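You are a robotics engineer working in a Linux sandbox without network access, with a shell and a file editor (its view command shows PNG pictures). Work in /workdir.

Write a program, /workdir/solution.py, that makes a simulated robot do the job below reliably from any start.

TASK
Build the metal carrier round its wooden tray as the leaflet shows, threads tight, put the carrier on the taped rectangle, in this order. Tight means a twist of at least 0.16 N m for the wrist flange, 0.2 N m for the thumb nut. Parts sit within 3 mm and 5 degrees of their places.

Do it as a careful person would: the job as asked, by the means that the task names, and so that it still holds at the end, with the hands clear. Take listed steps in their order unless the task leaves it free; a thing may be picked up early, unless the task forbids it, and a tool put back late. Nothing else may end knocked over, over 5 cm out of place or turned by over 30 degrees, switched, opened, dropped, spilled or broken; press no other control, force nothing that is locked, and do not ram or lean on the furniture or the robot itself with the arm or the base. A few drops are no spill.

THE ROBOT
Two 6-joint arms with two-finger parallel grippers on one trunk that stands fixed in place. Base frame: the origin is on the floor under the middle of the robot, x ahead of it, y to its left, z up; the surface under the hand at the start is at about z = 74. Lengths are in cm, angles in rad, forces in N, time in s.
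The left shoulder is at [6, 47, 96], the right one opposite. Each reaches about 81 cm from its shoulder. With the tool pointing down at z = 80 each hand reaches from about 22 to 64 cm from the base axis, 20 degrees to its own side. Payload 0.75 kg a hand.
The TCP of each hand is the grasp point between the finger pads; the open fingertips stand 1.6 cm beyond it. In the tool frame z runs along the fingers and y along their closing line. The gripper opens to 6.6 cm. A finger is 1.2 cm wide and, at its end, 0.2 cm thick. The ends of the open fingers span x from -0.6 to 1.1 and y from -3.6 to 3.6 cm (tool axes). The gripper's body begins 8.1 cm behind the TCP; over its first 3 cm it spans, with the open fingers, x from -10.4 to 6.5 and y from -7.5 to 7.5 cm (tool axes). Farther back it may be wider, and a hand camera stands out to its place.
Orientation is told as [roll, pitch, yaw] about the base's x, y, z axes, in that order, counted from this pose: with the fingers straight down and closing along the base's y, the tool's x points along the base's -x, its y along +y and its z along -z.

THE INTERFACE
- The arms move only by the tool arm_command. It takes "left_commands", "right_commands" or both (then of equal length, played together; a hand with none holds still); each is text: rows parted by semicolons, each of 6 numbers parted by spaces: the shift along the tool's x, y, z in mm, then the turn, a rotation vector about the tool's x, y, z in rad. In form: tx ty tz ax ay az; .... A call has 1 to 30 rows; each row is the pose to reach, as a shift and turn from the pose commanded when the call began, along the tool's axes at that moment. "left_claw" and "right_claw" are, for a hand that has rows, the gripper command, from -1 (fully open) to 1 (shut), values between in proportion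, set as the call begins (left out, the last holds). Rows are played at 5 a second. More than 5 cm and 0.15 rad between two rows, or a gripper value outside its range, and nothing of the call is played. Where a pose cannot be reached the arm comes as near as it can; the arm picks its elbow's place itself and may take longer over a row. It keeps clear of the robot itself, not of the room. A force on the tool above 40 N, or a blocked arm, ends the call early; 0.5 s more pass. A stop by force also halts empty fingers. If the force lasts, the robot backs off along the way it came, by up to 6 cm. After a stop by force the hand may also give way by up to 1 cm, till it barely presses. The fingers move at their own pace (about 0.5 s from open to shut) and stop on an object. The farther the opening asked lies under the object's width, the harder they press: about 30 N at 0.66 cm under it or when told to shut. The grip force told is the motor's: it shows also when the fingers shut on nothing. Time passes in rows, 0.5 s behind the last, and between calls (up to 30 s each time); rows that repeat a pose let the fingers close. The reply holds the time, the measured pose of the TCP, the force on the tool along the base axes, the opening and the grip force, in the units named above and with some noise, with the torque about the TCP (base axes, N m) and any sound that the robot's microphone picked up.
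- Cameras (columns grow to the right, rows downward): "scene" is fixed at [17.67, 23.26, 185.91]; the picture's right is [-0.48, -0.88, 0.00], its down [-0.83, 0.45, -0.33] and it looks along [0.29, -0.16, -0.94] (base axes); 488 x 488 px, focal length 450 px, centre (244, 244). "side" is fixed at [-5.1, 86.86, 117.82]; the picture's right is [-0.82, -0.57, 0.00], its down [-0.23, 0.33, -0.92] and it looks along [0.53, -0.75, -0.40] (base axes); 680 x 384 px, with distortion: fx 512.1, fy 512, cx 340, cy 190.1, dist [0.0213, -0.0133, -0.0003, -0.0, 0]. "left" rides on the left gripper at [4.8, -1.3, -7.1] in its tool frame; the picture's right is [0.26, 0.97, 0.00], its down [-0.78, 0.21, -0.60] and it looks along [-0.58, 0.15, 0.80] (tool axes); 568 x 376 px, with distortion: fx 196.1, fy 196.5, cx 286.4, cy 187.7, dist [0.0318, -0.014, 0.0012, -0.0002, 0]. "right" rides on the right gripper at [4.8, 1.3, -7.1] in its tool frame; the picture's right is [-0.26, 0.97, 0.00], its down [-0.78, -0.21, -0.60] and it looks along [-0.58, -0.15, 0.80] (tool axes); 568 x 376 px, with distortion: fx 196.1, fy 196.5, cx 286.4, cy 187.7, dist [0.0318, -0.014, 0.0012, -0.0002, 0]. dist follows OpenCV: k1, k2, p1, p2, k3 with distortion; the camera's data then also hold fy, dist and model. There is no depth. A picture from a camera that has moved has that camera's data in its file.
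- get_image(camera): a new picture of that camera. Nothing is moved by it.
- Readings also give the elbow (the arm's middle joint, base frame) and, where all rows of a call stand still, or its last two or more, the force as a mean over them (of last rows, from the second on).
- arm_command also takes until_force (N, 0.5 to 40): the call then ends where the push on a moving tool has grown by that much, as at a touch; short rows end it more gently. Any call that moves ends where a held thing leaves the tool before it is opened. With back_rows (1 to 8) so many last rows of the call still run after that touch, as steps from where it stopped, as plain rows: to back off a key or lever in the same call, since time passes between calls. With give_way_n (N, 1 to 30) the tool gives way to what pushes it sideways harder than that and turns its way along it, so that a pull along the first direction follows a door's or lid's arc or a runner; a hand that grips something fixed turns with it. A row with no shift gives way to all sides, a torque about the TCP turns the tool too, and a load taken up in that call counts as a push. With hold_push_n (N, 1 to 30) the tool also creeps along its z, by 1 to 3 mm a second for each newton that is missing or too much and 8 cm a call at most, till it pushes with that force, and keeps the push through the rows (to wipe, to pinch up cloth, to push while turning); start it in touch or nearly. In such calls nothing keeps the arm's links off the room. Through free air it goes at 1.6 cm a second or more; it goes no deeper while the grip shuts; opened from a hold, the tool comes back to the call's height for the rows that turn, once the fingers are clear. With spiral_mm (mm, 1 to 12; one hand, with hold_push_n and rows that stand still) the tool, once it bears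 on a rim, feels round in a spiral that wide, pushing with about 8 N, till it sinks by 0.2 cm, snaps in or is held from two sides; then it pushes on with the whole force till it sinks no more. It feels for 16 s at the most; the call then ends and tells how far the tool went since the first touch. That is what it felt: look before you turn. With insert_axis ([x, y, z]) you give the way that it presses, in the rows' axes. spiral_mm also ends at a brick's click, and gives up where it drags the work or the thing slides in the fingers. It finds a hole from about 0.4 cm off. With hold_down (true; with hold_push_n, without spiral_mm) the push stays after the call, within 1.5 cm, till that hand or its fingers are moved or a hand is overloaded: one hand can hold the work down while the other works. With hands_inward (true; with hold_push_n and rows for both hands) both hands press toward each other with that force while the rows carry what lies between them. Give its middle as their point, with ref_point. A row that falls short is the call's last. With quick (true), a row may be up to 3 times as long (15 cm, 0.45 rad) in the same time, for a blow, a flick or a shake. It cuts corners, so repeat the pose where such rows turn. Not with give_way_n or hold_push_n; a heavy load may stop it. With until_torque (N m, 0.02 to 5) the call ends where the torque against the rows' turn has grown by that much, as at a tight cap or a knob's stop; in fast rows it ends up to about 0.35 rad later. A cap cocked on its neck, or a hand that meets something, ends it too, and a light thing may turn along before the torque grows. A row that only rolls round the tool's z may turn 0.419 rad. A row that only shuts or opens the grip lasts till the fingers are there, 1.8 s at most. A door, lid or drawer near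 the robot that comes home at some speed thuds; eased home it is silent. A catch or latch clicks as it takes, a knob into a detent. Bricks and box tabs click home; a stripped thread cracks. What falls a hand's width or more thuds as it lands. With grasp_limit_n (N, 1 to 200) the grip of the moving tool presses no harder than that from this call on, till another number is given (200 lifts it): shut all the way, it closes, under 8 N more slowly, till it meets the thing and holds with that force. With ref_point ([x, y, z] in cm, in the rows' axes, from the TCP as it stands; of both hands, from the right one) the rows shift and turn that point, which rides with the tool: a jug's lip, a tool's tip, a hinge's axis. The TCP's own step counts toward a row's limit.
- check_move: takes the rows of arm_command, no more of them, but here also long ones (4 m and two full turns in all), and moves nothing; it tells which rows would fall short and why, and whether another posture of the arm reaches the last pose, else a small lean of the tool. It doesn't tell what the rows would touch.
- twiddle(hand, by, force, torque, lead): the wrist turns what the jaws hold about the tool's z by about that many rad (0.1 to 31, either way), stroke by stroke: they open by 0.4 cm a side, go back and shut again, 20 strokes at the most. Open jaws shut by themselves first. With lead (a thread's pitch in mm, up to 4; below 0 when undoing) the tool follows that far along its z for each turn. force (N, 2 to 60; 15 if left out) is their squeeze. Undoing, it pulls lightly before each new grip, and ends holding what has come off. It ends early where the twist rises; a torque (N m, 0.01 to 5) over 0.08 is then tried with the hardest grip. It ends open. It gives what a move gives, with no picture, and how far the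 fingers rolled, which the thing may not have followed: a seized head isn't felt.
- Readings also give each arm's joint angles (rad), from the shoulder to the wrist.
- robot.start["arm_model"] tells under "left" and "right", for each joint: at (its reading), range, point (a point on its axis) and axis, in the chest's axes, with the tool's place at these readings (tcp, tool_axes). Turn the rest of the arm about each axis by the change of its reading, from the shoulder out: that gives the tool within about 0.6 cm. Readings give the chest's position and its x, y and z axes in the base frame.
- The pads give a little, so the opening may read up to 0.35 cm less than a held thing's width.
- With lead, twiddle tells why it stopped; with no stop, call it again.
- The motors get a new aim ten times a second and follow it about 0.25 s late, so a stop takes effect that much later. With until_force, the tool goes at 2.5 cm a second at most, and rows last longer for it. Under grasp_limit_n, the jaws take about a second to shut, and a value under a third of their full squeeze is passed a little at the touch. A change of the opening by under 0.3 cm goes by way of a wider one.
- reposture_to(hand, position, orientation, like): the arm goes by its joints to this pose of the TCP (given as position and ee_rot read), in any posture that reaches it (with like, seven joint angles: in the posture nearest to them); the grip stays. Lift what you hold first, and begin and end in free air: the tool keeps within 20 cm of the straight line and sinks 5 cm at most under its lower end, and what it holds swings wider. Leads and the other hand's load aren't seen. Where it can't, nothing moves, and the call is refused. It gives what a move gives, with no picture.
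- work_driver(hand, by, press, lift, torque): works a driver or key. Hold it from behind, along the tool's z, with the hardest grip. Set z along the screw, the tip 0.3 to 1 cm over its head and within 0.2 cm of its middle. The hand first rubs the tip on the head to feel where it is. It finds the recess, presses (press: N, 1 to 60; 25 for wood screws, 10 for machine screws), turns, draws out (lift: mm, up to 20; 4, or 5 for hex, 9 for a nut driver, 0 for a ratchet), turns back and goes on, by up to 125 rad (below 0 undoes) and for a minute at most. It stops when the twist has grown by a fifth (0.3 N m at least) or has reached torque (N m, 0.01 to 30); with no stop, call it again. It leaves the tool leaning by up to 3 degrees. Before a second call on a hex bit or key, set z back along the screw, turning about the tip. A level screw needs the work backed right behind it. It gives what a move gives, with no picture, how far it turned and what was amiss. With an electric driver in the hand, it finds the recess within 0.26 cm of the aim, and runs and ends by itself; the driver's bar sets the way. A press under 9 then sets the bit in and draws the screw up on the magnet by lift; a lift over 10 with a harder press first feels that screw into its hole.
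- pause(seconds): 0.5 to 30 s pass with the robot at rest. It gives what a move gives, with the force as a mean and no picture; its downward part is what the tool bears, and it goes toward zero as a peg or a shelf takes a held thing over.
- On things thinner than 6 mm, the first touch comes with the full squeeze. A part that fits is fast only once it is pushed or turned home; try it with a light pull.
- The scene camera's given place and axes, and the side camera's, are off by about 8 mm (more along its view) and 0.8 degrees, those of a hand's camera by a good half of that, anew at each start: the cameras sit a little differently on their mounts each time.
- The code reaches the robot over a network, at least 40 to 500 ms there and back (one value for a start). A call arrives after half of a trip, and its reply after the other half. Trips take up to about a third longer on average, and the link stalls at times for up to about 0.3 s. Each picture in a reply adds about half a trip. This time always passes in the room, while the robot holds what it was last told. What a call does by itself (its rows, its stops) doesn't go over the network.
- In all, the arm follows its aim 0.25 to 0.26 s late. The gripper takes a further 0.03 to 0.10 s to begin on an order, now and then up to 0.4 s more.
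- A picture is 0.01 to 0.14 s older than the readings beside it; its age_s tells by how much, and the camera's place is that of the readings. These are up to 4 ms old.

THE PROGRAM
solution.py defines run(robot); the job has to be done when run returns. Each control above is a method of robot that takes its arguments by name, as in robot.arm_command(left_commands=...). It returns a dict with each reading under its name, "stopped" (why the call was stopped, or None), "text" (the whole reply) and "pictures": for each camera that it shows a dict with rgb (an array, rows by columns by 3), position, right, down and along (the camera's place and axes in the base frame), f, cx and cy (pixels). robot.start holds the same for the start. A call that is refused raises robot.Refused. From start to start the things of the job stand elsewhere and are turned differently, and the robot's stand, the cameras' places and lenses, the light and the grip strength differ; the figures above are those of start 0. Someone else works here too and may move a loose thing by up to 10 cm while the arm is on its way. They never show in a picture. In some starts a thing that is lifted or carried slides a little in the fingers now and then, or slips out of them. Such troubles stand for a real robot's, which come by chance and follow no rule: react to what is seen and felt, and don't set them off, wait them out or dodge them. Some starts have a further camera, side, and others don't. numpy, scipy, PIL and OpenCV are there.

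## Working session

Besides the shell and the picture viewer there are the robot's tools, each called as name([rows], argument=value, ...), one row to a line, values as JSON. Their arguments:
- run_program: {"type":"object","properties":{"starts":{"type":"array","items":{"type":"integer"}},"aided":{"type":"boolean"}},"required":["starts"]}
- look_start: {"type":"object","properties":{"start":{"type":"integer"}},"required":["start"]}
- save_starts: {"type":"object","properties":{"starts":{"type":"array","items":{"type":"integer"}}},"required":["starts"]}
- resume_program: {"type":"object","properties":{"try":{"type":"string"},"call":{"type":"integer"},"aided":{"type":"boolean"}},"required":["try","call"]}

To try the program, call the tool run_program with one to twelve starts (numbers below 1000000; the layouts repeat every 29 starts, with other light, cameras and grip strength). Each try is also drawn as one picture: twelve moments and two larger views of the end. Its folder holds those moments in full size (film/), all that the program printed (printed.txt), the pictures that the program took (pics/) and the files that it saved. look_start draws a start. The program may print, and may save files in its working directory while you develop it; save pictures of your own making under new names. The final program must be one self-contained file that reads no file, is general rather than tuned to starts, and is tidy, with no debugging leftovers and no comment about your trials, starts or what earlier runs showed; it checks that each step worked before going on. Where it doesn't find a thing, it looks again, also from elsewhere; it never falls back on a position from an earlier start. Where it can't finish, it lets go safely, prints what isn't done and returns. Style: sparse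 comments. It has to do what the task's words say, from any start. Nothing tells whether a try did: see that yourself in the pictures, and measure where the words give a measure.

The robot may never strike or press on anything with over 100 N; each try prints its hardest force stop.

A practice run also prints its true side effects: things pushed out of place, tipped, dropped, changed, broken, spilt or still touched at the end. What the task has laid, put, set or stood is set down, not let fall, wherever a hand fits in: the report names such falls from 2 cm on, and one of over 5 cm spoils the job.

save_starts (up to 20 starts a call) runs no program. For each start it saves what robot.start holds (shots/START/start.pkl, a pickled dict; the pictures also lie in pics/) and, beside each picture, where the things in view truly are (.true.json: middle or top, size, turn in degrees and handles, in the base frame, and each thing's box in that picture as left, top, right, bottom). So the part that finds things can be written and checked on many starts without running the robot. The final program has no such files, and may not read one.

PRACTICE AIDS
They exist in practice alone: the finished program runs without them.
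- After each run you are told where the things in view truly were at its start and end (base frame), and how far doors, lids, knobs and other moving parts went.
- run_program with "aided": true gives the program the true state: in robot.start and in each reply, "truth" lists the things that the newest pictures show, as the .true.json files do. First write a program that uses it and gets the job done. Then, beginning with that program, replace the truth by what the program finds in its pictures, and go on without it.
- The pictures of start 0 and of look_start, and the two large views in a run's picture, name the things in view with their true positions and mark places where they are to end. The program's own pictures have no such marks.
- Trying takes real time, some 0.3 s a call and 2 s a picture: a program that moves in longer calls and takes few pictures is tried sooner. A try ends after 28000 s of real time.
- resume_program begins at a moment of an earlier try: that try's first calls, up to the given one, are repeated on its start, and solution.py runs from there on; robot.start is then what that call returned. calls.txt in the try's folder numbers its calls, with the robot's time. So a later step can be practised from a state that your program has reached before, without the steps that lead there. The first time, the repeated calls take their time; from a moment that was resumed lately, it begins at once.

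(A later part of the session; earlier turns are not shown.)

```bash
cd /workdir && cat src/k_job.py
```

```text
# ---------------------------------------------------------------- the job

TOP = FRAME + 15.0
HOVER, STROKE, LEAD, WRIST_FRICTION = 0.7, 2.85, 0.1, 0.055
SEARCH = np.r_[[(0, 0, 0)] * 2, circle((0, 0, 0), 0.11, 5)[[0, 2, 4, 1, 3]], circle((0, 0, 0), 0.2, 5)[[0, 2, 4, 1, 3]]]
SEATED = spread(0.1, 0.1, 0.03, 0.002, 0.002, 0.01)


class Seat:
    """The place of a part on its base.

    The part first meets something at the height of the mouth and slides down to that of the floor. Its points have to
    be brought within so much of their places, or else it is swayed by so much along x and y. The fingers open to gape.
    A thread has to come to that twist.
    """

    def __init__(self, base, at, mouth, points, within, gape, yaw=0.0, play=SEATED, floor=0.0, sway=(0.25, 0.25),
                 watched=False, twist=0.0):
        self.base, self.rel, self.mouth, self.floor, self.play = base, Pose(at, Rz(yaw)), mouth, floor, play
        self.points, self.within, self.sway, self.gape = np.array(points, float), within, sway, gape
        self.watched, self.twist, self.thing = watched, twist, None

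    @property
    def pose(self):
        return self.base.pose @ self.rel

    def nearest(self, thing, pose):
        """The seated pose that is nearest to a pose of the thing."""
        rel = self.pose.inv @ pose
        if thing.name == "cartridge":
            return self.pose @ Pose(R=Rx(np.arctan2(rel.R[2, 1], rel.R[2, 2])))
        return self.pose @ Pose(R=Rz(rel.yaw - (wrap(rel.yaw, thing.period) if thing.period else 0)))

    def miss(self, thing):
        """How a thing lies off the seat, in the seat's axes."""
        return both(self.pose.R.T) @ thing.pose.minus(self.nearest(thing, thing.pose))

    def holds(self, thing):
        miss = self.miss(thing)
        return np.abs(miss[:2]).max() < 0.6 and -0.45 < miss[2] < self.floor + 0.3 and norm(miss[3:]) < 0.065

    def adopt(self, thing, play):
        """Lets a thing ride on the base where it is, turned by its symmetry to match the seat."""
        thing.ride(self.base, self.base.pose.inv @ thing.pose @ self.nearest(thing, thing.pose).inv @ self.pose, play)


class Job(Mover):
    def __init__(self, robot):
        super().__init__(robot)
        self.builder, self.witness, self.undone = self.left, [], []
        carrier, head, axis = self.carrier, self.head, [(0, 0, 0)]
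        self.tray_seat = Seat(carrier, (0, 0, FRAME), 2.1, oblong(7.3, 6, 0), 0.08, 1.2, sway=(0.5, 0.4), watched=True)
        self.grooves = [Seat(self.tray, (0, PITCH * (i - 2), 1.35), 1.85, [(-6.8, 0, 0), (6.8, 0, 0)], 0.09,
                             2.8 if i % 4 else 2.3, PI * i, IN_GROOVE, sway=(0.4, 0.2)) for i in range(5)]
        self.slots = [Seat(carrier, (s * SLOT, 0, FRAME), 2.15, [(0, -6, 0), (0, 6, 0)], 0.08, 1.4, sway=(0.6, 0),
                           play=spread(0.04, 0.08, 0.03, 0.003, 0.02, 0.005), watched=True) for s in SIDES]
        self.head_seat = Seat(carrier, (0, 0, TOP), ROD_TOP - TOP, [(-ROD, 0, 0), (ROD, 0, 0)], 0.06, 5.2, sway=(0.4, 0.4),
                              play=spread(0.03, 0.03, 0.04, 0.01, 0.003, 0.003), watched=True)
        self.rods = [Seat(head, (s * ROD, 0, 0.78), ROD_TOP - TOP - 0.78, axis, 0.05, 3.3, floor=0.6, twist=0.2) for s in SIDES]
        self.stud = Seat(head, (0, 0, 3.26), 1.34, axis, 0.05, 5.2, floor=0.55, twist=0.16)
        self.nipples = [Seat(head, (s * NIPPLE, 0, 3.16), 1.14, axis, 0.05, 2.6, floor=0.45) for s in SIDES]

    def prepare(self):
        self.survey()
        for arm in self.arms:
            self.calibrate(arm, 6)
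        for thing in self.missing():
            self.find(thing)
        self.builder = min(self.arms, key=lambda arm: norm(self.pad.pose.p - SHOULDER[arm.name]))
        for thing in self.loose():
            if not any(s.mark is thing.mark and s.eye is not self.scene for s in self.sightings) and not self.confirm(thing):
                self.mistakes.append((thing, thing.pose.p))
                thing.mark = None
                self.find(thing)
        self.find_tips()

    def find_tips(self):
        """Sees which way each cartridge points."""
        unsure = [t for t in self.cartridges if t.base is self.pad]
        for _ in range(5):
            view = self.look(self.pad.pose.p + EZ, 22, 30)
            if view and self.spot(view, self.pad):
                for thing in list(unsure):
                    play = turned(thing.play, self.pad.pose.R)
                    fits = [self.fit(view, thing, pose, 2 * play) for pose in thing.pose @ Pose(R=Rz(ENDS))]
                    worse, better = sorted(fits, key=lambda fit: fit.score)
                    if better.part > 0.6 and better.score > max(0.95, worse.score + 0.15):
                        thing.ride(self.pad, thing.home @ Pose(R=Rz(ENDS[fits.index(better)])), thing.play)
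                        unsure.remove(thing)
            if not unsure:
                return
        raise Trouble("the cartridges are not made out")

    def route_to(self, thing, seat, pose=None):
        """Cost and grip of the builder's cheapest way to take a thing straight to a seat."""
        grips = self.usable(self.builder, thing, GRIPS[thing.name], pose or thing.pose)
        grips = grips if thing.period else grips[:1]
        return self.landing(self.builder, thing, grips, seat.pose @ variants(thing), seat.mouth + 1.5, seat.gape)[:2]

    def fetch(self, things, seat):
        """Gets one of the things into the builder's hand, held so that it can go to the seat."""
        for _ in range(4):
            cost, grip, thing = min(((*self.route_to(t, seat), t) for t in things), key=lambda plan: plan[0])
            if cost < (7 if thing.name in FETCHING else np.inf):
                return self.take(self.builder, thing, grip)
            movable = sorted((t for t in things if t.name in FETCHING), key=lambda t: norm(t.pose.p - seat.pose.p))
            if not any(self.relay(t, self.builder, lambda pose: self.route_to(t, seat, pose)[0] < 5.5) for t in movable):
                break
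        if not grip:
            raise Trouble(f"the {things[0].name} cannot be brought to its place")
        self.take(self.builder, thing, grip)

    def bring(self, arm, thing, seat):
        grip = copy.copy(arm.grip)
        grip.held, targets = thing.rel.inv, seat.pose @ variants(thing)
        k = self.landing(arm, thing, grip[None], targets, seat.mouth + 1.5, seat.gape)[2]
        if k is None:
            k = np.argmin(self.effort(arm, targets @ thing.rel.inv, seat.mouth + 1.5))
        self.travel(arm, (targets[k] @ thing.rel.inv).shifted((seat.mouth + 2.3) * EZ))

    def watch(self, arm, thing):
        """Brings the other hand's camera to where it sees a held thing from the side."""
        def rate(sights):
            edge_on = np.maximum(0.5 - np.abs(unit(sights) @ thing.pose.R[:, 0]), 0) * upright
            return 50 * (unit(sights)[:, 2] - 0.6) ** 2 + 25 * edge_on + 0.3 * norm(sights, axis=1)

        upright, other = thing in self.plates, self.other(arm)
        other.jaws(OPEN, 2)
        self.witness = [other] * bool(self.approach(thing.pose.p + 3 * upright * EZ, 22, 38, [other], 1.0, rate))

    def sight(self, arm, thing, seat):
        """The tool's pose with the thing seated, by what the cameras show of both."""
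        self.check_hold(arm)
        self.measure([self.picture(eye) for eye in self.witness + [arm]], thing, seat.base)
        return seat.nearest(thing, thing.pose) @ thing.rel.inv

    def align(self, arm, thing, seat):
        """Brings a thing near the mouth of its seat; gives the tool's pose with the thing seated."""
        for _ in range(4):
            goal = self.sight(arm, thing, seat)
            over, points = goal.shifted((seat.mouth + HOVER) * EZ), thing.rel(seat.points)
            miss = over(points) - arm.pose(points)
            if np.abs(miss).max() < 0.65:
                break
            if miss[:, 2].max() > 0.3:
                arm.rise(miss[:, 2].max() + 0.2)
            arm.line(over.shifted(0.2 * EZ), 0.6)
        return goal

    def feel(self, arm, thing, seat):
        """Sways a thing to and fro through its place under a light push."""
        t = np.linspace(0, 1, 31)[1:, None]
        bearing = PI * t + rng.uniform(0, PI)
        path = np.sin(6 * PI * t) * np.c_[np.cos(bearing), np.sin(bearing)] if seat.sway[1] else np.sin(4 * PI * t) * (1, 0)
        path = (path * seat.sway) @ seat.pose.R[:, :2].T
        down = thing.pose.p - arm.pose(-WRIST * EZ)
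        arm.press(3)
        arm.sway(np.cross(down, path) / (down @ down))

    def lower(self, arm, thing, seat, goal):
        """Goes down by short stages, feeling round where it is held up; tells whether it got to the floor."""
        def height():
            return (arm.pose @ thing.rel).p[2] - (goal @ thing.rel).p[2]

        patience = 2 if thing.period else 1
        for _ in range(16):
            before = height()
            arm.line(goal.shifted(max(before - 0.75, seat.floor - 0.3) * EZ), 0.3, free=False)
            if arm.snapped or height() < seat.floor + 0.28 - 0.1 * (height() < before - 0.1):
                return True
            if height() > before - 0.2:
                if not patience:
                    return False
                patience -= 1
                self.feel(arm, thing, seat)
        return False

    def click(self, arm):
        """Pushes a coupler on, harder each time, and tries it with a light pull."""
        for force in (5, 8, 11):
            if not arm.snapped:
                arm.press(force)
        arm.rest()
        if arm.snapped:
            arm.dip(arm.pose.p[2] + 0.3)
        return arm.snapped

    def insert(self, arm, thing, seat):
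        """Dips a thing into the mouth of its seat, again and again round it if need be, and lowers it."""
        for offset in SEARCH:
            arm.snapped = False
            goal = self.align(arm, thing, seat).shifted(offset)
            mouth = goal.shifted((seat.mouth - 0.1) * EZ)
            arm.settle(mouth, thing.rel(seat.points), seat.within, 0.2, 10, HOVER, 0.015)
            arm.dip(mouth.p[2] - 0.5)
            if self.lower(arm, thing, seat, goal):
                if seat in self.nipples:
                    if self.click(arm):
                        return thing.put(seat.nearest(thing, thing.pose))
                else:
                    self.sight(arm, thing, seat)
                    if seat.holds(thing):
                        return
            arm.rise(goal.p[2] + seat.mouth + HOVER + 0.2 - arm.pose.p[2], 0.5)
        raise Trouble(f"the {thing.name} does not go into its place")

    def inspect(self, thing, seat):
        """Makes sure that a thing that has been let go sits right, looking from elsewhere if it does not seem to."""
        views = [self.picture(eye) for eye in self.witness + [self.builder]]
        for more in (True, True, False):
            try:
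                self.measure(views, thing)
                if seat.holds(thing):
                    return
            except Unseen:
                if not more:
                    raise
            if more:
                thing.rel = thing.home
                views = list(filter(None, [self.look(thing.pose.p + EZ, 14 + thing.radius, 22 + thing.radius)])) or views
        raise Trouble(f"the {thing.name} does not sit right")

    def install(self, things, seat):
        """Takes one of the things to a seat, and sees that it is there."""
        arm, self.witness = self.builder, []
        if not self.holding(arm):
            self.fetch([t for t in things if t.on(self.carrier)] or things, seat)
        thing = self.holding(arm)
        self.bring(arm, thing, seat)
        if seat.watched:
            self.watch(arm, thing)
        self.insert(arm, thing, seat)
        if seat in self.slots:
            arm.settle(seat.nearest(thing, thing.pose) @ thing.rel.inv, within=0.08, height=0.5, lean=0.03)
        seat.adopt(thing, 4 * SEATED + seat.play + spread(0, 0, 0.3 * seat.floor, 0, 0, 0))
        self.let_go(arm, seat.gape, arm.grip.above + 1)
        self.inspect(thing, seat)
        thing.home, thing.play, seat.thing = seat.rel.shifted(seat.floor * bool(seat.twist) * EZ), seat.play, thing

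    def poise(self, seat, spun, aside=0.0):
        """Brings the open fingers round a screwed part, with the wrist rolled so far and the part aside of its axis."""
        arm, thing, grips = self.builder, seat.thing, GRIPS[seat.thing.name][:]
        grips.gape, grips.pad, grips.pose = seat.gape, grips.pad + aside * EX, grips.pose @ Pose(-aside * EX)
        rolls = SIGN[arm.name] * (joints(arm.name, thing.pose @ grips.pose)[:, 5] - arm.x[5])
        grip = grips[np.argmin(np.abs(rolls - spun))]
        self.come_to(arm, thing, grip)
        return grip

    def screw(self, seat, gap=-1.0):
        """Runs a part down its thread stroke by stroke, till that gap is left or it is snug."""
        arm, thing = self.builder, seat.thing
        thing.play = seat.play + spread(0, 0, 0.1, 0, 0, 0)
        grip = self.poise(seat, 0.15 - STROKE)
        for _ in range(13):
            arm.jaws(0, 4)
            start, height = arm.spun, thing.home.p[2] - seat.rel.p[2]
            if abs(arm.width - grip.width) > 0.3:
                break
            angle = min(STROKE - start, 2 * PI * max(height - gap, 0) / LEAD)
            snug = not arm.roll(angle, 0.4 if height > 0.15 else 0.28, until_torque=0.12) or arm.twist > 0.19
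            drop = LEAD * (arm.spun - start) / (2 * PI)
            thing.rel = thing.home = thing.home.shifted(-min(height, drop) * EZ)
            if snug or height - drop < gap + 0.02:
                return self.let_go(arm, seat.gape, grip.above + 1)
            arm.jaws(seat.gape)
            arm.roll(-STROKE - arm.spun)
            with contextlib.suppress(Unseen):
                self.measure([self.picture(arm)], thing)
            arm.settle(Pose((thing.pose @ grip.pose).p, Rz(arm.pose.yaw + PI) @ DOWN), [grip.pad], 0.12, 0.2, 4, lean=0.025)
        self.let_go(arm, seat.gape, grip.above + 1)
        raise Trouble(f"the {thing.name} does not run down its thread")

    def wrench(self, seat):
        """Turns a snug part on by small steps, in the middle of the pads.

        Gives the twist that it took, and whether that is ample or all that the fingers can give.
        """
        arm, felt, narrowest, done = self.builder, [0.0, 0.0], OPEN, False
        grip = self.poise(seat, -1.0, TIP[0])
        arm.jaws(0, 5)
        while len(felt) < 16 and abs(arm.width - grip.width) < 0.3 and not done:
            narrowest = min(narrowest, arm.width)
            arm.roll(0.1, 0.04, 4, TIP[0])
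            felt.append(arm.twist - WRIST_FRICTION)
            done = min(felt[-2:]) > seat.twist + 0.1
            if arm.width > narrowest + 0.035 and max(felt) > 0.8 * seat.twist and not done:
                done = arm.roll(0.38, about=TIP[0])
        self.let_go(arm, seat.gape, grip.above + 1)
        return np.sort(felt)[-2:].mean(), done

    def tighten(self, seat):
        best = 0.0
        for _ in range(5):
            twist, done = self.wrench(seat)
            best = max(best, twist)
            if done and best > seat.twist:
                break
            if twist < 0.08:
                self.screw(seat)
        self.witness, seat.floor, seat.thing.home = [], 0.05, seat.rel
        self.inspect(seat.thing, seat)
        if best < seat.twist:
            self.undone.append(f"a {seat.thing.name} took a twist of only {best:.2f} N m")

    def fasten(self, things, seats):
        """Screws parts on. None is tightened before all are down, as one nut alone would lever the head up."""
        for seat in seats:
            self.fill(things, seats[:1 + seats.index(seat)])
            self.persist(self.screw, seat, -1.0 if seat is seats[-1] else 0.17)
        for seat in seats[:-1]:
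            self.persist(self.screw, seat)
        for seat in seats:
            self.persist(self.tighten, seat)

    def recover(self, trouble):
        """Frees the hands of what they do not hold, and finds again what has gone astray."""
        for arm in self.arms:
            if arm not in self.parked:
                if not self.holding(arm) and arm.width < 1.2:
                    arm.jaws(1.4)
                if self.room(arm)(arm.angles[None]) < 0.5:
                    arm.rise(2.5)
        if isinstance(trouble, Unseen) and trouble.thing.stack[0].mark and not self.confirm(trouble.thing.stack[0]):
            trouble.thing.stack[0].lose()
        for thing in self.missing():
            self.find(thing)

    def persist(self, step, *args):
        for _ in range(5):
            try:
                return step(*args)
            except Trouble as trouble:
                self.recover(trouble)
        step(*args)

    def fill(self, things, seats):
        for seat in seats:
            if not seat.thing:
                self.persist(self.install, [t for t in things if all(s.thing is not t for s in seats)], seat)

    def place_for_tray(self):
        arm, seat = self.builder, self.tray_seat

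        def cost(spots):
            grips = self.usable(arm, self.tray, GRIPS["tray"], self.tray.pose)
            seats = spots[:, None] @ seat.rel @ variants(self.tray)
            return np.min([g.cost + arm.strain(seats @ g.held).min(1) for g in grips] + [np.full(len(spots.p), 99)], 0)

        if self.route_to(self.tray, seat)[0] > 8:
            self.shift_carrier(self.station(cost, lambda: self.route_to(self.tray, seat)[0] < 6))

    def framed(self):
        return self.supposing(*zip(self.plates, self.slots), (self.head, self.head_seat))

    def gather(self, station):
        """Fetches early the parts that the carrier, built at that place, would cut off."""
        def reached(pose):
            with self.supposing(*zip(self.plates, self.slots)) if thing is self.head else self.framed():
                self.carrier.stand(station)
                return any(self.usable(arm, thing, kind[thing.name], pose).cost.size
                           for arm in self.arms for kind in (GRIPS, FETCHING))

        for thing in 2 * self.loose():
            if not reached(thing.pose):
                self.relay(thing, self.builder, reached, self.swept(self.course(station, 12) or station[None]))

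    def place_for_building(self):
        def cost(spots):
            wrists = spots(vec((-ROD, 0, TOP + 5 + WRIST), (ROD, 0, TOP + 5 + WRIST), (0, 0, TOP + 9 + WRIST)))
            reach = norm(wrists - SHOULDER[self.builder.name], axis=2)
            askew = 2 * np.abs(wrap(spots.yaw - self.tape.pose.yaw, PI))
            return np.where(reach.max(1) < 58, ((np.maximum(reach - 51, 0) / 2.5) ** 2).sum(1) + askew, np.inf)

        def suits():
            if not all(self.route_to(thing, seat)[1] for thing, seat in zip(self.cartridges, self.grooves)):
                return False
            with self.supposing():
                for seat in self.slots:
                    cost, plate = min(((self.route_to(t, seat)[0], t) for t in self.plates if t.on(self.rack)),
                                      key=lambda plan: plan[0])
                    plate.ride(seat.base, seat.rel, seat.play)
                    if cost == np.inf:
                        return False
            with self.framed():
                return self.towing(glide(self.carrier.pose, self.carrier.pose.shifted(8 * unit(self.tape.pose.p - self.carrier.pose.p))))

        station = self.station(cost, suits)
        self.gather(station)
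        self.shift_carrier(station)
        self.gather(self.carrier.pose)

    def steps(self):
        return [("finding the parts", self.prepare),
                ("room for the tray", lambda: self.persist(self.place_for_tray)),
                ("the tray", lambda: self.fill([self.tray], [self.tray_seat])),
                ("room for building", lambda: self.persist(self.place_for_building)),
                ("the cartridges", lambda: self.fill(self.cartridges, self.grooves)),
                ("the side plates", lambda: self.fill(self.plates, self.slots)),
                ("the head", lambda: self.fill([self.head], [self.head_seat])),
                ("the thumb nuts", lambda: self.fasten(self.nuts, self.rods)),
                ("the flange", lambda: self.fasten([self.flange], [self.stud])),
                ("the couplers", lambda: self.fill(self.couplers, self.nipples)),
                ("the carrier onto the rectangle", lambda: self.persist(self.deliver))]
```

```bash
cd /workdir && cat src/c_parts.py src/e_world.py
```

```text
ROD, ROD_TOP, SLOT, HANDLE, HANDLE_Z, FRAME = 9.7, 17.8, 8.1, 12.9, 5.4, 0.4
PITCH, NIPPLE = 3.4, 5.5


def carrier_shape(x=10.6, y=9.38, win_x=5.54, win_y=7.84, ear_x=13.6, ear_y=4.48, post=3.8, bar=0.56, rod=0.29,
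                  stop=1.35, tab=0.68, jaw=2.5, gap=0.22, flare=0.36, cheek=0.61, face=0.35):
    S = Shape()
    S.block((-4, 4), (-10.8, -y), (0, tab))
    S.bulk((-x, x), (-10.8, y), (0, FRAME))
    for s in SIDES:
        for xs, ys in (((s * win_x, s * x), (-y, y)), ((-win_x, win_x), (s * win_y, s * y)),
                       ((s * x, s * ear_x), (-ear_y, ear_y))):
            S.loop(grid(xs, ys, [face])[[0, 1, 3, 2]])
        S.block((-3, 3), (s * 9.1, s * 9.35), (FRAME, stop))
        S.post(s * ROD, (FRAME, ROD_TOP - 0.2), rod, ends=(0.5, 0))
        S.cone((s * ROD, 0, ROD_TOP - 0.2), (s * ROD, 0, ROD_TOP), rod, 0.2, ends=(0, 1))
        S.cone((s * HANDLE, 0.8 - post, HANDLE_Z), (s * HANDLE, post - 0.8, HANDLE_Z), bar)
        S.bulk((-3, 3), (s * 9.1, s * 9.35), (0, stop))
        S.bulk((s * ROD - 0.3, s * ROD + 0.3), (-0.3, 0.3), (0, ROD_TOP))
        S.bulk((s * HANDLE - 0.5, s * HANDLE + 0.5), (-4.3, 4.3), (HANDLE_Z - 0.5, HANDLE_Z + 0.5))
        for t in SIDES:
            S.bulk((s * HANDLE - 0.6, s * HANDLE + 0.6), (t * 3.2, t * 4.4), (0, HANDLE_Z))
            S.cone((s * HANDLE, t * post, 0.8), (s * HANDLE, t * post, HANDLE_Z - 0.8), bar)
            S.bulk((s * SLOT - cheek, s * SLOT + cheek), (t * 4.6, t * 7.1), (0, jaw))
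            S.block((s * SLOT - cheek, s * SLOT + cheek), (t * 6.82, t * 7.03), (FRAME, jaw))
            for k in SIDES:
                S.solid([(s * SLOT + k * dx, t * dy, z) for dy in (4.6, 6.65)
                         for dx, z in ((gap, FRAME), (cheek, FRAME), (flare, jaw), (cheek, jaw))], 1)
    S.paint(grid((-3, -1.5, 0, 1.5, 3), [-10.1], [tab]), RED, 1.5)
    S.paint(grid((-9.5, -6.6, 6.6, 9.5), (-8, -3, 3, 8), [FRAME]), GREY, 1.5)
    S.paint(grid((-HANDLE, HANDLE), (-2.5, 0, 2.5), [HANDLE_Z]), DARK, 0.5)
    return S


def tray_shape(x=7.3, y=8.9, z=2.2, wall=0.31, floor=0.42, rib=0.98, rib_half=0.545, rib_x=6.85):
    S = Shape()
    S.block((-x, x), (-y, y), (0, floor), 0)
    S.bulk((-x, x), (-y, y), (0, floor))
    for outline in (oblong(x, y, z), oblong(x - wall, y - wall, z), oblong(x, y, 0)):
        S.loop(outline)
    for s in SIDES:
        for xs, ys in (((s * x, s * (x - wall)), (-y, y)), ((-x, x), (s * y, s * (y - wall)))):
            S.block(xs, ys, (0, z), 0)
            S.bulk(xs, ys, (0, z))
        for middle in (0.5 * s * PITCH, 1.5 * s * PITCH):
            S.block((-rib_x, rib_x), (middle - rib_half, middle + rib_half), (floor, rib))
        S.block((-rib_x, rib_x), (s * (2.5 * PITCH - rib_half), s * (y - wall)), (floor, rib))
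    S.paint(grid((-6, -2, 2, 6), (-7.6, -2.5, 2.5, 7.6), [1.5]), WARM, 2)
    S.paint(np.r_[grid((-9, 9), (-6, 0, 6), [0]), grid((-5, 0, 5), (-10.6, 10.6), [0])], GROUND, 0.7)
    return S


def cartridge_shape():
    S = Shape()
    S.cone((-6.8, 0, 0), (-6.68, 0, 0), 1.0, ends=(1.5, 0.5))
    S.cone((-6.25, 0, 0), (0.72, 0, 0), 1.04, 0.93, ends=(1, 0))
    S.cone((0.72, 0, 0), (1.6, 0, 0), 0.93, 0.7)
    S.cone((1.6, 0, 0), (3.04, 0, 0), 0.7, ends=(0, 1.5))
    S.cone((3.04, 0, 0), (4.3, 0, 0), 0.65, 0.6)
    S.cone((4.3, 0, 0), (5.5, 0, 0), 0.6, 0.47)
    S.cone((5.5, 0, 0), (6.8, 0, 0), 0.47, 0.05, w=2)
    S.bulk((-6.8, 2), (-1, 1), (-1, 1))
    S.bulk((2, 6.8), (-0.6, 0.6), (-0.6, 0.6))
    S.paint(grid((-6, -4, -2, 0, 2, 4, 5), (-0.45, 0.45), [0.3]), WARM)
    return S


def pad_shape(x=7.22, y=8.5, z=1.02, floor=0.3, rib=0.54):
    S = Shape()
    S.block((-x, x), (-y, y), (0, floor))
    S.bulk((-x, x), (-y, y), (0, floor))
    for middle in PITCH * np.arange(-2.5, 3):
        S.block((-x, x), np.clip((middle - rib, middle + rib), -y, y), (floor, z), 0.6)
    S.paint(grid((-5.5, 0, 5.5), PITCH * np.arange(-1.5, 2), [z]), DARK, 1)
    S.paint(grid((-6, -2, 2, 6), (-7.5, -3.4, 0, 3.4, 7.5), [z]), OTHER, 1)
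    S.paint(np.r_[grid((-9, 9), (-6, 0, 6), [0]), grid((-5, 0, 5), (-10.3, 10.3), [0])], GROUND, 0.7)
    return S


def plate_shape(x=0.2, y=6.6, z=15.0, shoulder=12.36, tab=4.0, a=3.48, az=11.58, bz=7.0, sill=2.17, c=1.45, cz=5.8,
                d=2.1, e=5.57, f=0.5, fz=6.7):
    S = Shape()
    for ys, zs in (((-y, y), (0, shoulder)), ((-tab, tab), (shoulder, z))):
        S.block((-x, x), ys, zs, 0)
        S.bulk((-x, x), ys, zs)
    half = [(y, 0), (y, shoulder), (tab, shoulder), (tab, z)]
    outline = half + [(-u, v) for u, v in half[::-1]]
    holes = [[(-a, az), (a, az), (0, bz)], [(-c, sill), (c, sill), (0, cz)]]
    holes += [[(s * d, sill), (s * e, sill), (s * f, fz)] for s in SIDES]
    for s in SIDES:
        S.loop([(s * x, u, v) for u, v in outline])
        for hole in holes:
            S.loop([(s * x, u, v) for u, v in hole], 0.5, s * EX)
    for u, v in outline:
        S.line((-x, u, v), (x, u, v), 2)
    return S


def rack_shape(x=4.5, y=7.03, z=2.7, board=0.9, slot=2.5, gap=0.25):
    S = Shape()
    S.block((-x, x), (-y, y), (0, board))
    S.bulk((-x, x), (-y, y), (0, z))
    for xs in ((-x, -slot - gap), (gap - slot, slot - gap), (slot + gap, x)):
        S.block(xs, (-y, y), (board, z))
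    S.paint(grid((-3.5, 0, 3.5), (-6, -2, 2, 6), [z]), WARM, 2)
    S.paint(np.r_[grid((-6.5, 6.5), (-5, 0, 5), [0]), grid((-3, 3), (-9, 9), [0])], GROUND, 0.7)
    return S


def head_shape(x=10.8, y=1.97, bar=0.68, hole=0.34, body_x=3.52, body_y=1.81, body=3.26, k0=4.49, k1=6.56, ky=1.63,
               kz=2.86, nut=0.71, nut_z=3.16, nipple=0.34, nipple_z=4.3, stud=0.3, stud_z=4.6):
    S = Shape()
    S.block((-x, x), (-y, y), (0, bar))
    S.block((-body_x, body_x), (-body_y, body_y), (bar, body))
    S.post(0, (body, stud_z), stud, ends=(0.5, 1))
    S.bulk((-x, x), (-y, y), (0, bar))
    S.bulk((-k1, k1), (-body_y, body_y), (0, body))
    for s in SIDES:
        S.ring((s * ROD, 0, bar), hole, 2)
        S.block((s * k0, s * k1), (-ky, ky), (bar, kz))
        S.post(s * NIPPLE, (nut_z, nipple_z), nipple)
        S.ring((s * NIPPLE, 0, nut_z), nut)
    for u in (-NIPPLE, 0, NIPPLE):
        S.bulk((u - 0.35, u + 0.35), (-0.35, 0.35), (body, stud_z))
    S.paint(grid((-NIPPLE, NIPPLE), [0], [nut_z + 0.3]), BRASS, 0.6)
    S.paint(grid((-9.5, -8, 8, 9.5), (-1.1, 1.1), [bar]), GREY, 1)
    S.paint(grid((-3, -1, 1, 3), (-1, 1), [body]), OTHER, 1)
    S.paint(np.r_[grid((-8, -3, 3, 8), (-4.5, 4.5), [0]), grid((-12.5, 12.5), [0], [0])], GROUND, 1)
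    return S


def round_shape(r, z, colour):
    S = Shape()
    S.bulk((-r, r), (-r, r), (0, z))
    S.paint(circle((0, 0, z), 0.6 * r, 6), colour, 2)
    S.paint(circle((0, 0, z), r + 0.9, 10), GROUND, 1)
    return S


def nut_shape(r=1.26, z=1.5, hole=0.34, under=0.55):
    S = round_shape(r, z, BRASS)
    S.post(0, (under, z), r, ends=(0.5, 1))
    S.ring((0, 0, z), hole, 1.5)
    return S


def flange_shape(r=2.1, z=3.6, under=2.6, stem=1.12):
    S = round_shape(r, z, GREY)
    S.post(0, (under, z), r, 0.6, ends=(0.4, 1))
    S.post(0, (0, under), stem, 0.5, ends=(0.4, 0))
    return S


def coupler_shape(r=0.77, z=2.9, sleeve=1.25, neck=0.67, collar=0.75, under=2.62, hole=0.32):
    S = round_shape(r, z, BLUE)
    S.post(0, (0, sleeve), r, 0.6, ends=(0.6, 0.3))
    S.post(0, (sleeve, under), neck, 0.6, ends=(0, 0))
    S.post(0, (under, z), collar, ends=(1, 1))
    S.ring((0, 0, z), hole)
    return S


def tape_shape(x=16.5, y=12.5, band=1.2):
    S = Shape()
    S.loop(oblong(x, y, 0))
    S.loop(oblong(x - band, y - band, 0))
    corners = oblong(x - band / 2, y - band / 2, 0)
    S.paint(np.linspace(corners, np.roll(corners, 1, 0), 7), TAPE)
    return S


def leaflet_shape(y=21.0, run=15.3, z=25.4):
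    S = Shape()
    corners = np.array([(0, -y, 0), (0, y, 0), (run, y, z), (run, -y, z)], float)
    S.loop(corners)
    S.solid(np.r_[corners + 0.1 * EX, [(2 * run, -y, 0), (2 * run, y, 0)]])
    for t in np.arange(0, 1, 0.125):
        S.bulk((t * run, 2 * run), (-y, y), (0, (t + 0.125) * z))
    rim = corners.mean(0) + (corners - corners.mean(0)) * 0.93
    S.paint(np.linspace(rim, np.roll(rim, 1, 0), 6), WHITE, 2)
    S.paint(grid([-2], np.linspace(-19, 19, 8), [0]), GROUND, 1)
    return S


TIP = vec(0.43, 0, 1.5)


@functools.cache
def finger_shape(width):
    S = Shape()
    for s in SIDES:
        def at(x, z, out=0.0):
            return vec(x, s * (width / 2 + 0.1 - 0.107 * z + out), z)
        S.line(at(0.89, 1.5), at(-0.04, 1.5), 2)
        S.line(at(-0.04, 1.5), at(-2.29, -4.5))
        S.line(at(0.3, -0.21), at(-1.49, -5), 0.6)
        S.line(at(0.3, -0.21), at(1.07, -4.16), 0.6)
        S.line(at(0.89, 1.5, 0.3), at(1.65, -2.35, 1.6))
        S.solid([at(x, z, out) for xs, z, thick in (((-0.04, 0.89), 1.5, 0.3), ((-3.04, 2.8), -6.5, 3.1))
                 for x in xs for out in (0, thick)])
    return S


@functools.cache
def hand_shape(width):
    """What hides things from the other cameras."""
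    S = Shape().add(finger_shape(width), Pose())
    S.block((-3.5, 6.5), (-7.5, 7.5), (-12, -6.5), 0)
    S.block((-10.4, 3.5), (-3.5, 3.5), (-24, -8.5), 0)
    return S


@functools.cache
def hand_balls(hand, width):
    """Balls that cover the hand in the tool's frame, with more to spare the farther back they lie."""
    out = []
    for back in (0.15, 0.55, 1.1, 1.8, 2.7, 3.9, 5.5, 7.3):
        r = 0.15 + 0.17 * back
        for s, x in itertools.product(SIDES, np.linspace(r - 0.04 - 0.375 * back, 0.89 + 0.2 * back - r, 3)):
            out.append((x, s * (width / 2 - 0.06 + 0.107 * back + r), 1.5 - back, r + 0.12 * max(back - 2, 0)))
    side = 1.3 * SIGN[hand]
    return np.r_[out, grid((-1.3, 1.3), np.linspace(-6, 6, 7), [-9.2], [2.2]), grid([0], (-2.5, 2.5), [-11.5], [3.6]),
                 grid((-8.7, -6, -3.5), (-1.2, 1.2), [-11.5], [2.9]), grid([0], [0], (-15, -18, -21), [3.9]),
                 [(5.3, side, -8.3, 2.0), (3.6, side, -9.6, 2.2)]]


# ---------------------------------------------------------------- things and cameras

class Mark:
    """Where a thing stands on the table, for as long as nothing moves it."""
    LOOSE = spread(3, 3, 0.01, 0.001, 0.001, 0.3)

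    def __init__(self, pose, shift=0.3, turn=0.03):
        self.first = self.pose = flat(*pose.p[:2], pose.yaw)
        self.cov = spread(shift, shift, 0.01, 0.001, 0.001, turn)


class Thing:
    """A part. It stands on the table at its mark, or rides on its base (a hand or another thing) at rel.

    Home is where it ought to ride, and play the covariance of rel about that.
    """

    def __init__(self, name, shape, period):
        self.name, self.shape, self.period = name, shape, period
        self.base = self.rel = self.home = self.mark = self.play = self.last = self.origin = None
        self.radius = norm(np.abs(shape.boxes).sum(1), axis=1).max() if len(shape.boxes) else 0.0

    @property
    def stack(self):
        """The things that it rides on, from the bottom up, and itself."""
        return (self.base.stack if isinstance(self.base, Thing) else []) + [self]

    @property
    def known(self):
        return bool(self.stack[0].mark or self.stack[0].base)

    @property
    def pose(self):
        return self.mark.pose if self.base is None else self.base.pose @ self.rel

    def put(self, pose):
        if self.base is None:
            self.mark.pose = pose
        else:
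            self.rel = self.base.pose.inv @ pose

    def stand(self, pose, shift=0.3, turn=0.03):
        self.base, self.mark = None, Mark(pose, shift, turn)

    def ride(self, base, rel, play):
        self.base, self.rel, self.home, self.play, self.mark = base, rel, rel, play, None

    def lose(self):
        self.last = self.pose.p
        self.base = self.mark = None

    def on(self, other):
        return other in self.stack or self.stack[0].base is other


class Eye:
    """The scene camera, with what is known of its errors: x[6:] nudges it."""
    DOUBT = vec(*[1e-3] * 6, 1.0, 1.0, 1.8, 0.012, 0.012, 0.012)

    def __init__(self, name, mount):
        self.name, self.mount, self.x, self.cov = name, mount, np.zeros(12), spread(*self.DOUBT)

    def angles_of(self, view):
        return np.zeros(6)

    def camera(self, q):
        """The camera's pose, and how each error nudges it."""
        return self.mount.nudged(self.x[6:]), np.c_[np.zeros((6, 6)), np.eye(6)]


class Sighting:
    """What one picture says of a mark, or of the fingers where there is none."""

    def __init__(self, view, mark, fit):
        self.eye, self.q, self.mark = view.eye, view.q, mark
        self.rel, self.weight = fit.verdict()

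    def terms(self):
        """The miss, and its slopes by the eye's errors and by the mark's pose."""
        cam, J = self.eye.camera(self.q)
        if self.mark is None:
            pose, J[:, :6] = chain(self.eye.name, self.q + self.eye.x[:6])[0], 0
        else:
            pose = self.mark.pose
        into = both(cam.R.T)
        return (cam.inv @ pose).minus(self.rel), -into @ lever(pose.p - cam.p) @ J, into


def adjust(eyes, sightings, rounds=2):
    """Finds the errors of arms and cameras, and the marks, that agree best with all sightings."""
    marks = list({id(s.mark): s.mark for s in sightings if s.mark}.values())
    ends = np.cumsum([0] + [12] * len(eyes) + [6] * len(marks))
    slot = {id(o): np.arange(a, b) for o, a, b in zip(eyes + marks, ends, ends[1:])}
    prior = 1 / np.concatenate([e.DOUBT ** 2 for e in eyes] + [np.diag(Mark.LOOSE)] * len(marks))
    for again in range(rounds):
        H = np.diag(prior)
        b = -prior * np.concatenate([e.x for e in eyes] + [m.pose.minus(m.first) for m in marks])
        for s in sightings:
            miss, J, by_mark = s.terms()
            at = slot[id(s.eye)]
            if s.mark:
                J, at = np.c_[J, by_mark], np.r_[at, slot[id(s.mark)]]
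            s.miss = miss @ s.weight @ miss
            W = s.weight / (1 + s.miss / 15) if again or hasattr(s, "used") else s.weight
            H[np.ix_(at, at)] += J.T @ W @ J
            b[at] -= J.T @ W @ miss
            s.used = True
        cov = np.linalg.inv(H)
        step = cov @ b
        for o in eyes + marks:
            at = slot[id(o)]
            o.cov = cov[np.ix_(at, at)]
            if o in eyes:
                o.x = o.x + step[at]
            else:
                o.pose = o.pose.nudged(step[at])


def reconcile(things, views, fits):
    """Puts things where their plays and the (view, thing, fit) triples agree best, in the frame of the last view."""
    slot = {o: slice(6 * i, 6 * i + 6) for i, o in enumerate(things + views)}
    terms = []

    def term(miss, weight, *parts):
        J = np.zeros((6, 6 * len(slot)))
        for o, part in parts:
            J[:, slot[o]] = part
        terms.append((J, miss, weight))

    for view in views:
        term(np.zeros(6), spread(*[2.5] * 3, *[100] * 3) * (1e6 if view is views[-1] else 1), (view, np.eye(6)))
    for t in things:
        if t.base is None:
            term(np.zeros(6), spread(6, 6, 12, 300, 300, 120), (t, np.eye(6)))
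        else:
            base = [(t.base, -lever(t.pose.p - t.base.pose.p))] * (t.base in things)
            term(t.pose.minus(t.base.pose @ t.home), np.linalg.inv(turned(t.play, t.base.pose.R)), (t, np.eye(6)), *base)
    for view, t, fit in fits:
        cam, (rel, weight) = view.eye.camera(view.q)[0], fit.verdict()
        term(t.pose.minus(cam @ rel), turned(weight, cam.R), (t, np.eye(6)), (view, -lever(t.pose.p - cam.p)))
    step = -np.linalg.solve(sum(J.T @ W @ J for J, _, W in terms), sum(J.T @ W @ miss for J, miss, W in terms))
    for t, pose in [(t, t.pose.nudged(step[slot[t]])) for t in things]:
        t.put(pose)
        if isinstance(t.base, Arm):
            t.home = t.rel
```

```bash
cd /workdir && cat src/a_geom.py | head -175; cat dv/log.py dv/hooks.py dv/e8.py
```

```text
"""Builds the cartridge carrier as its leaflet shows and puts it on the taped rectangle."""
import contextlib
import copy
import functools
import itertools

import cv2
import numpy as np
from scipy.sparse.csgraph import dijkstra
from scipy.spatial import ConvexHull
from scipy.spatial.transform import Rotation

TABLE = 74.0
I3 = np.eye(3)
EX, EY, EZ = I3
DOWN = np.diag([-1.0, 1.0, -1.0])
PI = np.pi
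norm = np.linalg.norm
rng = np.random.default_rng(0)


class Trouble(Exception):
    """A step did not work out."""


class Unseen(Trouble):
    def __init__(self, thing):
        super().__init__(f"the {thing.name} is not where it should be")
        self.thing = thing


# ---------------------------------------------------------------- geometry

def vec(*a):
    return np.array(a, float)


def grid(*axes):
    return np.stack(np.meshgrid(*axes, indexing="ij"), -1).reshape(-1, len(axes)).astype(float)


def unit(v):
    return v / (norm(v, axis=-1, keepdims=True) + 1e-12)


def wrap(a, period=2 * PI):
    return (a + period / 2) % period - period / 2


CROSS = np.array([np.cross(e, I3).T for e in I3])


def skew(v):
    return (v @ CROSS.reshape(3, 9)).reshape(v.shape + (3,))


def exp(w):
    w = np.asarray(w, float)
    a = np.sqrt((w * w).sum(-1))[..., None, None] + 1e-12
    K = skew(w) / a
    return I3 + np.sin(a) * K + (1 - np.cos(a)) * K @ K


def log(R):
    return Rotation.from_matrix(R).as_rotvec()


def turn(axis, a):
    a = np.asarray(a, float)[..., None, None]
    return I3 + np.sin(a) * CROSS[axis] + (1 - np.cos(a)) * (CROSS[axis] @ CROSS[axis])


Rx, Ry, Rz = (functools.partial(turn, axis) for axis in range(3))


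class Pose:
    """A place with a rotation, or an array of them."""

    def __init__(self, p=(0, 0, 0), R=I3):
        self.p, self.R = np.asarray(p, float), np.asarray(R, float)
        if self.p.shape[:-1] != self.R.shape[:-2]:
            shape = np.broadcast_shapes(self.p.shape[:-1], self.R.shape[:-2])
            self.p, self.R = np.broadcast_to(self.p, shape + (3,)), np.broadcast_to(self.R, shape + (3, 3))

    def __matmul__(self, o):
        return Pose(self.p + (self.R @ o.p[..., None])[..., 0], self.R @ o.R)

    def __call__(self, pts):
        pts = np.asarray(pts, float)
        return self.R @ pts + self.p if pts.ndim == 1 else pts @ self.R.swapaxes(-1, -2) + self.p[..., None, :]

    def __getitem__(self, i):
        return Pose(self.p[i], self.R[i])

    @property
    def inv(self):
        back = self.R.swapaxes(-1, -2)
        return Pose(-(back @ self.p[..., None])[..., 0], back)

    @property
    def yaw(self):
        return np.arctan2(self.R[..., 1, 0], self.R[..., 0, 0])

    def shifted(self, d):
        return Pose(self.p + d, self.R)

    def nudged(self, x):
        """Shifted by x[:3] and turned about its own origin by x[3:], in the outer axes."""
        return Pose(self.p + x[..., :3], exp(x[..., 3:]) @ self.R)

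    def minus(self, o):
        return np.concatenate([self.p - o.p, log(self.R @ o.R.swapaxes(-1, -2))], -1)


def flat(x, y, yaw=0.0, z=TABLE):
    return Pose(np.stack(np.broadcast_arrays(x, y, z), -1), Rz(yaw))


def both(R):
    """The rotation R for shifts and turns together."""
    return np.kron(np.eye(2), R)


def lever(d):
    """How a nudge of one point acts on a point that lies d from it."""
    out = np.eye(6)
    out[:3, 3:] = -skew(d)
    return out


def turned(cov, R):
    return both(R) @ cov @ both(R).T


def spread(*sigmas):
    return np.diag(np.square(sigmas))


# ---------------------------------------------------------------- kinematics

SHOULDER = {"left": vec(6, 47, 96), "right": vec(6, -47, 96)}
SIGN = {"left": -1, "right": 1}
UPPER, CRANK, FORE, WRIST = 30.59, 0.196, 30.0, 19.98


def chain(hand, q):
    """Tool pose, and each joint's axis and place, for six joint angles."""
    s, q = SIGN[hand], np.moveaxis(q, -1, 0)
    R1 = Rz(s * q[0])
    R2 = R1 @ Ry(q[1] + CRANK)
    elbow = SHOULDER[hand] + UPPER * R2[..., 2]
    R3 = R2 @ Ry(q[2] - CRANK)
    wrist = elbow + FORE * R3[..., 2]
    R4 = R3 @ Rz(s * q[3])
    R6 = R4 @ Ry(q[4]) @ Rz(s * q[5])
    shoulder = SHOULDER[hand] + 0 * elbow
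    axes = np.stack([s * R1[..., 2], R1[..., 1], R1[..., 1], s * R3[..., 2], R4[..., 1], s * R6[..., 2]], -2)
    return Pose(wrist + WRIST * R6[..., 2], R6), axes, np.stack([shoulder, shoulder, elbow, wrist, wrist, wrist], -2)


def stretch(hand, T):
    return norm(T.p - WRIST * T.R[..., 2] - SHOULDER[hand], axis=-1)


def joints(hand, T):
    s = SIGN[hand]
    x, y, z = np.moveaxis(T.p - WRIST * T.R[..., 2] - SHOULDER[hand], -1, 0)
    bend = np.arccos(np.clip((x * x + y * y + z * z - UPPER ** 2 - FORE ** 2) / (2 * UPPER * FORE), -1, 1))
    az = np.arctan2(y, x)
    up = np.arctan2(np.hypot(x, y), z) - np.arctan2(FORE * np.sin(bend), UPPER + FORE * np.cos(bend))
    M = (Rz(az) @ Ry(up + bend)).swapaxes(-1, -2) @ T.R
    return np.stack([s * az, up - CRANK, bend + CRANK, s * np.arctan2(M[..., 1, 2], M[..., 0, 2]),
                     np.arccos(np.clip(M[..., 2, 2], -1, 1)), s * np.arctan2(M[..., 2, 1], -M[..., 2, 0])], -1)
# ---- event log and snapshots
def loc(thing):
    """truth of the thing nearest to the belief, in the true carrier's frame"""
    key={'tray':'tray','plate':'plate','head':'head'}.get(thing.name,thing.name)
    L=tr(key); C=tr('carrier')
    if not L: return 'T?'
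    ref=thing.pose.p if thing.known else thing.last
    t=min(L,key=lambda t:norm(np.array(t.get('centre',t.get('top')))-ref)); c=np.array(t.get('centre',t.get('top')))
    if not C: return 'T%s y%s t%s'%(c,t.get('yaw'),t.get('tilt'))
    C=C[0]; F=flat(*C['centre'][:2],np.radians(C['yaw']))@Pose((0,.7,0))
    return 'T%s y%.0f t%s'%(np.round(F.inv(c),2),(t.get('yaw',0)-C['yaw']+180)%360-180,t.get('tilt'))
def mm(m): return '[%s|%s]'%(' '.join('%.2f'%v for v in m[:3]),' '.join('%.1f'%v for v in np.degrees(m[3:])))
def ff(a): return 'w%.2f F%s'%(a.width,np.round(a.reply[a.name+'_force']))
@wrapm(Hands,'take')
def _(f,B,arm,thing,grip,*a,**k):
    say('* take',arm.name,thing.name,fmt(thing.pose),'lean%.0f skew%.0f cost%.1f'%(np.degrees(np.arcsin(grip.held.R[2,0])),np.degrees(grip.skew),grip.cost))
    r=f(B,arm,thing,grip,*a,**k); say('  taken',ff(arm),'inhand',mm(thing.rel.minus(grip.held.inv)) if thing.period and thing.name!='cartridge' else np.round(thing.rel(grip.held(grip.pad))-grip.pad,2),loc(thing)); return r
@wrapm(Hands,'set_down')
def _(f,B,arm,target,*a,**k):
    t=B.holding(arm); r=f(B,arm,target,*a,**k); say('* set_down',t.name,fmt(target),'->',fmt(t.pose)); return r
@wrapm(Mover,'drag')
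def _(f,B,path,*a,**k):
    s=B.carrier.pose; r=f(B,path,*a,**k); say('* drag',fmt(s),'for',fmt(path[-1]),'->',fmt(B.carrier.pose),[(t['centre'],t['yaw']) for t in tr('carrier')]); return r
@wrapm(Job,'sight')
def _(f,B,arm,thing,seat):
    r=f(B,arm,thing,seat); say('  sight',thing.name,mm(seat.miss(thing)),ff(arm),loc(thing)); return r
@wrapm(Job,'align')
def _(f,B,arm,thing,seat):
    r=f(B,arm,thing,seat); say('  aligned',mm(seat.miss(thing))); return r
@wrapm(Job,'lower')
def _(f,B,arm,thing,seat,goal):
    say('  dipped',mm(seat.miss(thing)),ff(arm),loc(thing)); n=D.n; r=f(B,arm,thing,seat,goal); say('  lower',r,'calls',D.n-n,mm(seat.miss(thing)),ff(arm),loc(thing)); return r
@wrapm(Job,'feel')
def _(f,B,arm,thing,seat):
    a=seat.miss(thing); f(B,arm,thing,seat); say('  feel',mm(a),'->',mm(seat.miss(thing)),ff(arm))
@wrapm(Job,'watch')
def _(f,B,arm,thing):
    f(B,arm,thing); o=B.other(arm); d=o.pose(o.mount.p)-thing.pose.p; say('  watch',len(B.witness),'dist %.0f'%norm(d),np.round(unit(d)@thing.pose.R,2))
@wrapm(Job,'install')
def _(f,B,things,seat,*a):
    r=f(B,things,seat,*a); say('* installed',seat.thing.name,mm(seat.miss(seat.thing)),loc(seat.thing)); return r
@wrapm(Job,'recover')
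def _(f,B,trouble):
    tb=traceback.extract_tb(trouble.__traceback__)
    say('* TROUBLE',trouble,'<'.join(x.name for x in tb[::-1] if x.name not in('_','<lambda>'))[:90]); snap(B); return f(B,trouble)
@wrapm(Arm,'settle')
def _(f,a,goal,*x,**k):
    n=D.n; r=f(a,goal,*x,**k); say('   settle',r,D.n-n,mm(a.pose.minus(goal))); return r
class Pk(pickle.Pickler):
    def persistent_id(s,o):
        if isinstance(o,Proxy): return 'robot'
        if isinstance(o,type) and globals().get(o.__name__) is o and o.__module__==__name__: return o.__name__
def snap(B):
    for a in B.arms: a.reply={k:v for k,v in a.reply.items() if k not in('pictures','arm_model')}
    with open('snap%04d.pkl'%D.n,'wb') as f: Pk(f).dump(B)
def unsnap(path,robot):
    class Un(pickle.Unpickler):
        def persistent_load(s,p): return robot if p=='robot' else globals()[p]
    B=Un(open(path,'rb')).load(); D.B=B; D.n=int(path[-8:-4])
    for a in B.arms: a.__dict__.setdefault('load',0.0)
    N=Job(robot) if 0 else None
    return B
def reseat(B):
    """new Seat objects for an old snapshot"""
    N=copy.copy(B); init=Mover.__init__; Mover.__init__=lambda s,r:None; Job.__init__(N,None); Mover.__init__=init; N.builder=B.builder
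    al=lambda J:[J.tray_seat,*J.grooves,*J.slots,J.head_seat,*J.rods,J.stud,*J.nipples]
    for a,b in zip(al(B),al(N)): b.thing=a.thing
    D.B=N; return N
def which(robot):
    import glob
    for f in glob.glob('/workdir/shots/*/pics/000_scene.json'):
        import json
        if norm(np.array(json.load(open(f))['position'])-robot.start['pictures']['scene']['position'])<.02: return int(f.split('/')[3])
def play_steps(B,first=0,last=99):
    for i,(name,step) in enumerate(B.steps()):
        if first<=i<=last:
            say('* STEP',i,name); i and snap(B); step()
def hd():
    h=tr('head'); return 'H%.1f t%s'%(h[0]['centre'][2]-74,h[0]['tilt']) if h else ''
def st(arm,tag):
    B=D.B; t=min([s.thing for s in B.rods+[B.stud] if s.thing],key=lambda t:norm(t.pose.p-arm.pose.p))
    say('  ',tag,'tw %.2f'%arm.twist,'spun %.2f'%arm.spun,'w%.2f'%arm.width,loc(t),hd())
@wrapm(Arm,'roll')
def _(f,a,angle,*x,**k):
    r=f(a,angle,*x,**k)
    if angle>-1: st(a,'roll %.2f %s'%(angle,'' if r else 'STOP'))
    return r
@wrapm(Job,'wrench')
def _(f,B,seat):
    r=f(B,seat); say('* wrench',seat.thing.name,'%.2f %s'%r,loc(seat.thing),hd()); return r
@wrapm(Job,'screw')
def _(f,B,seat,*a):
    r=f(B,seat,*a); say('* screwed',seat.thing.name,a,mm(seat.miss(seat.thing)),loc(seat.thing),hd()); return r
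@wrapm(Job,'click')
def _(f,B,arm):
    t=B.holding(arm); r=f(B,arm); say('* click',r,ff(arm),loc(t)); return r


# ======== development hooks
import pickle, time, traceback, copy
np.set_printoptions(precision=3, suppress=True, linewidth=200)
class D: pics=[]; calls=[]; lines=[]; t=0; B=None; truth=None; n=0; cpu=0
def say(*a):
    D.lines.append('[%d %.0fs p%d] '%(D.n,D.t,len(D.pics))+' '.join(str(x) for x in a))
def PP(T): return None if T is None else (np.array(T.p),np.array(T.R))
def fmt(T): return '(%.2f %.2f %.2f y%.1f t%.1f)'%(*T.p,np.degrees(T.yaw),np.degrees(np.arccos(min(1,abs(T.R[2,2])))))
class Proxy:
    def __init__(s,r): s._r=r; s.start=r.start; s.Refused=r.Refused; D.truth=r.start.get('truth')
    def __getattr__(s,k):
        f=getattr(s._r,k)
        def g(**a):
            D.n+=1
            try: r=f(**a)
            except Exception as e: say('REFUSED',k,str(e)[:300]); raise
            D.t=r.get('time',D.t)
            if r.get('truth'): D.truth=r['truth']
            D.calls.append((k,{x:y for x,y in a.items()},{x:y for x,y in r.items() if x not in('pictures','arm_model')}))
            if k=='get_image': D.last=dict(r['pictures'][a['camera']]); D.last['truth']=r.get('truth')
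            else:
                keys=('time:','left_','right_','chest','left joints','right joints')
                extra=[l for l in r['text'].split('\n') if l and not l.startswith(keys)]
                if extra: say('  <%s>'%k,' | '.join(extra)[:500])
            return r
        return g
def state(B): return [(t.name,PP(t.pose)) if t.known else (t.name,None) for t in B.things]
def wrapm(cls,name):
    def deco(h):
        f=getattr(cls,name); setattr(cls,name,lambda self,*a,**k:h(f,self,*a,**k))
    return deco
@wrapm(Bench,'picture')
def _(f,B,eye):
    v=f(B,eye); D.B=B; p=D.last; p.update(cam=eye.name,q=v.q.copy(),width=getattr(eye,'width',0),n=D.n,t=D.t,fits=[],x=eye.x.copy(),mount=PP(eye.mount),state=state(B))
    p['rgb']=cv2.imencode('.png',p['rgb'])[1]; v.rec=p; v.i=len(D.pics); D.pics.append(p); return v
@wrapm(Bench,'fit')
def _(f,B,view,thing,pose,cov,whole=False):
    r=f(B,view,thing,pose,cov,whole)
    if not whole:
        d=r.pose.minus(pose)
        view.rec['fits'].append(dict(i=B.things.index(thing),rel=PP(r.rel),guess=PP(pose),share=r.share,tint=r.tint,part=r.part,info=getattr(r,'info',None),held=thing.base is view.eye))
        say('   fit pic',view.i,view.eye.name,thing.name,'sh%.2f ti%.2f pa%.2f off%.1f'%(r.share,r.tint,r.part,getattr(r,'off',0)),'d',np.round(d[:3],2),np.round(np.degrees(d[3:]),1))
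    return r
@wrapm(Bench,'hunt')
def _(f,B,view,thing,*a,**k):
    r=f(B,view,thing,*a,**k); say('hunt',view.i,thing.name,fmt(thing.pose) if r else 'NO',k); return r
def dump():
    B=D.B
    out=dict(pics=D.pics,calls=D.calls)
    if B:
        out['x']={e.name:e.x for e in B.arms+[B.scene]}; out['state']=state(B)
        ids={}
        out['sight']=[dict(eye=s.eye.name,q=s.q,mark=None if s.mark is None else ids.setdefault(id(s.mark),len(ids)),pose=s.mark and PP(s.mark.pose),rel=PP(s.rel),W=s.weight,miss=s.miss) for s in B.sightings]
        for a in B.arms: say(a.name,'x',np.round(np.degrees(a.x[:6]),2),np.round(a.x[6:9],2),np.round(np.degrees(a.x[9:]),2),'stick',np.round(a.stick*1000,1))
    pickle.dump(out,open('data.pkl','wb')); open('log.txt','w').write('\n'.join(D.lines)+'\n')
def tr(name): return [t for t in D.truth if name in t['name']]
def devrun(main,robot):
    t0=time.time(); c0=time.process_time()
    try: main(Proxy(robot))
    except Exception: say(traceback.format_exc()); print(traceback.format_exc()[-600:])
    say('real %.0f cpu %.0f'%(time.time()-t0,time.process_time()-c0)); print(D.lines[-1]); dump()
def rec(B,trouble,f=Job.recover):
    D.cpu+=1
    if D.cpu>12 or D.t>2700: say('* TROUBLE',trouble); raise RuntimeError('stop')
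    f(B,trouble)
Job.recover=rec
def main(robot):
    B=Job(robot); D.B=B
    try: play_steps(B); say('* END',B.undone)
    finally: snap(B)
```

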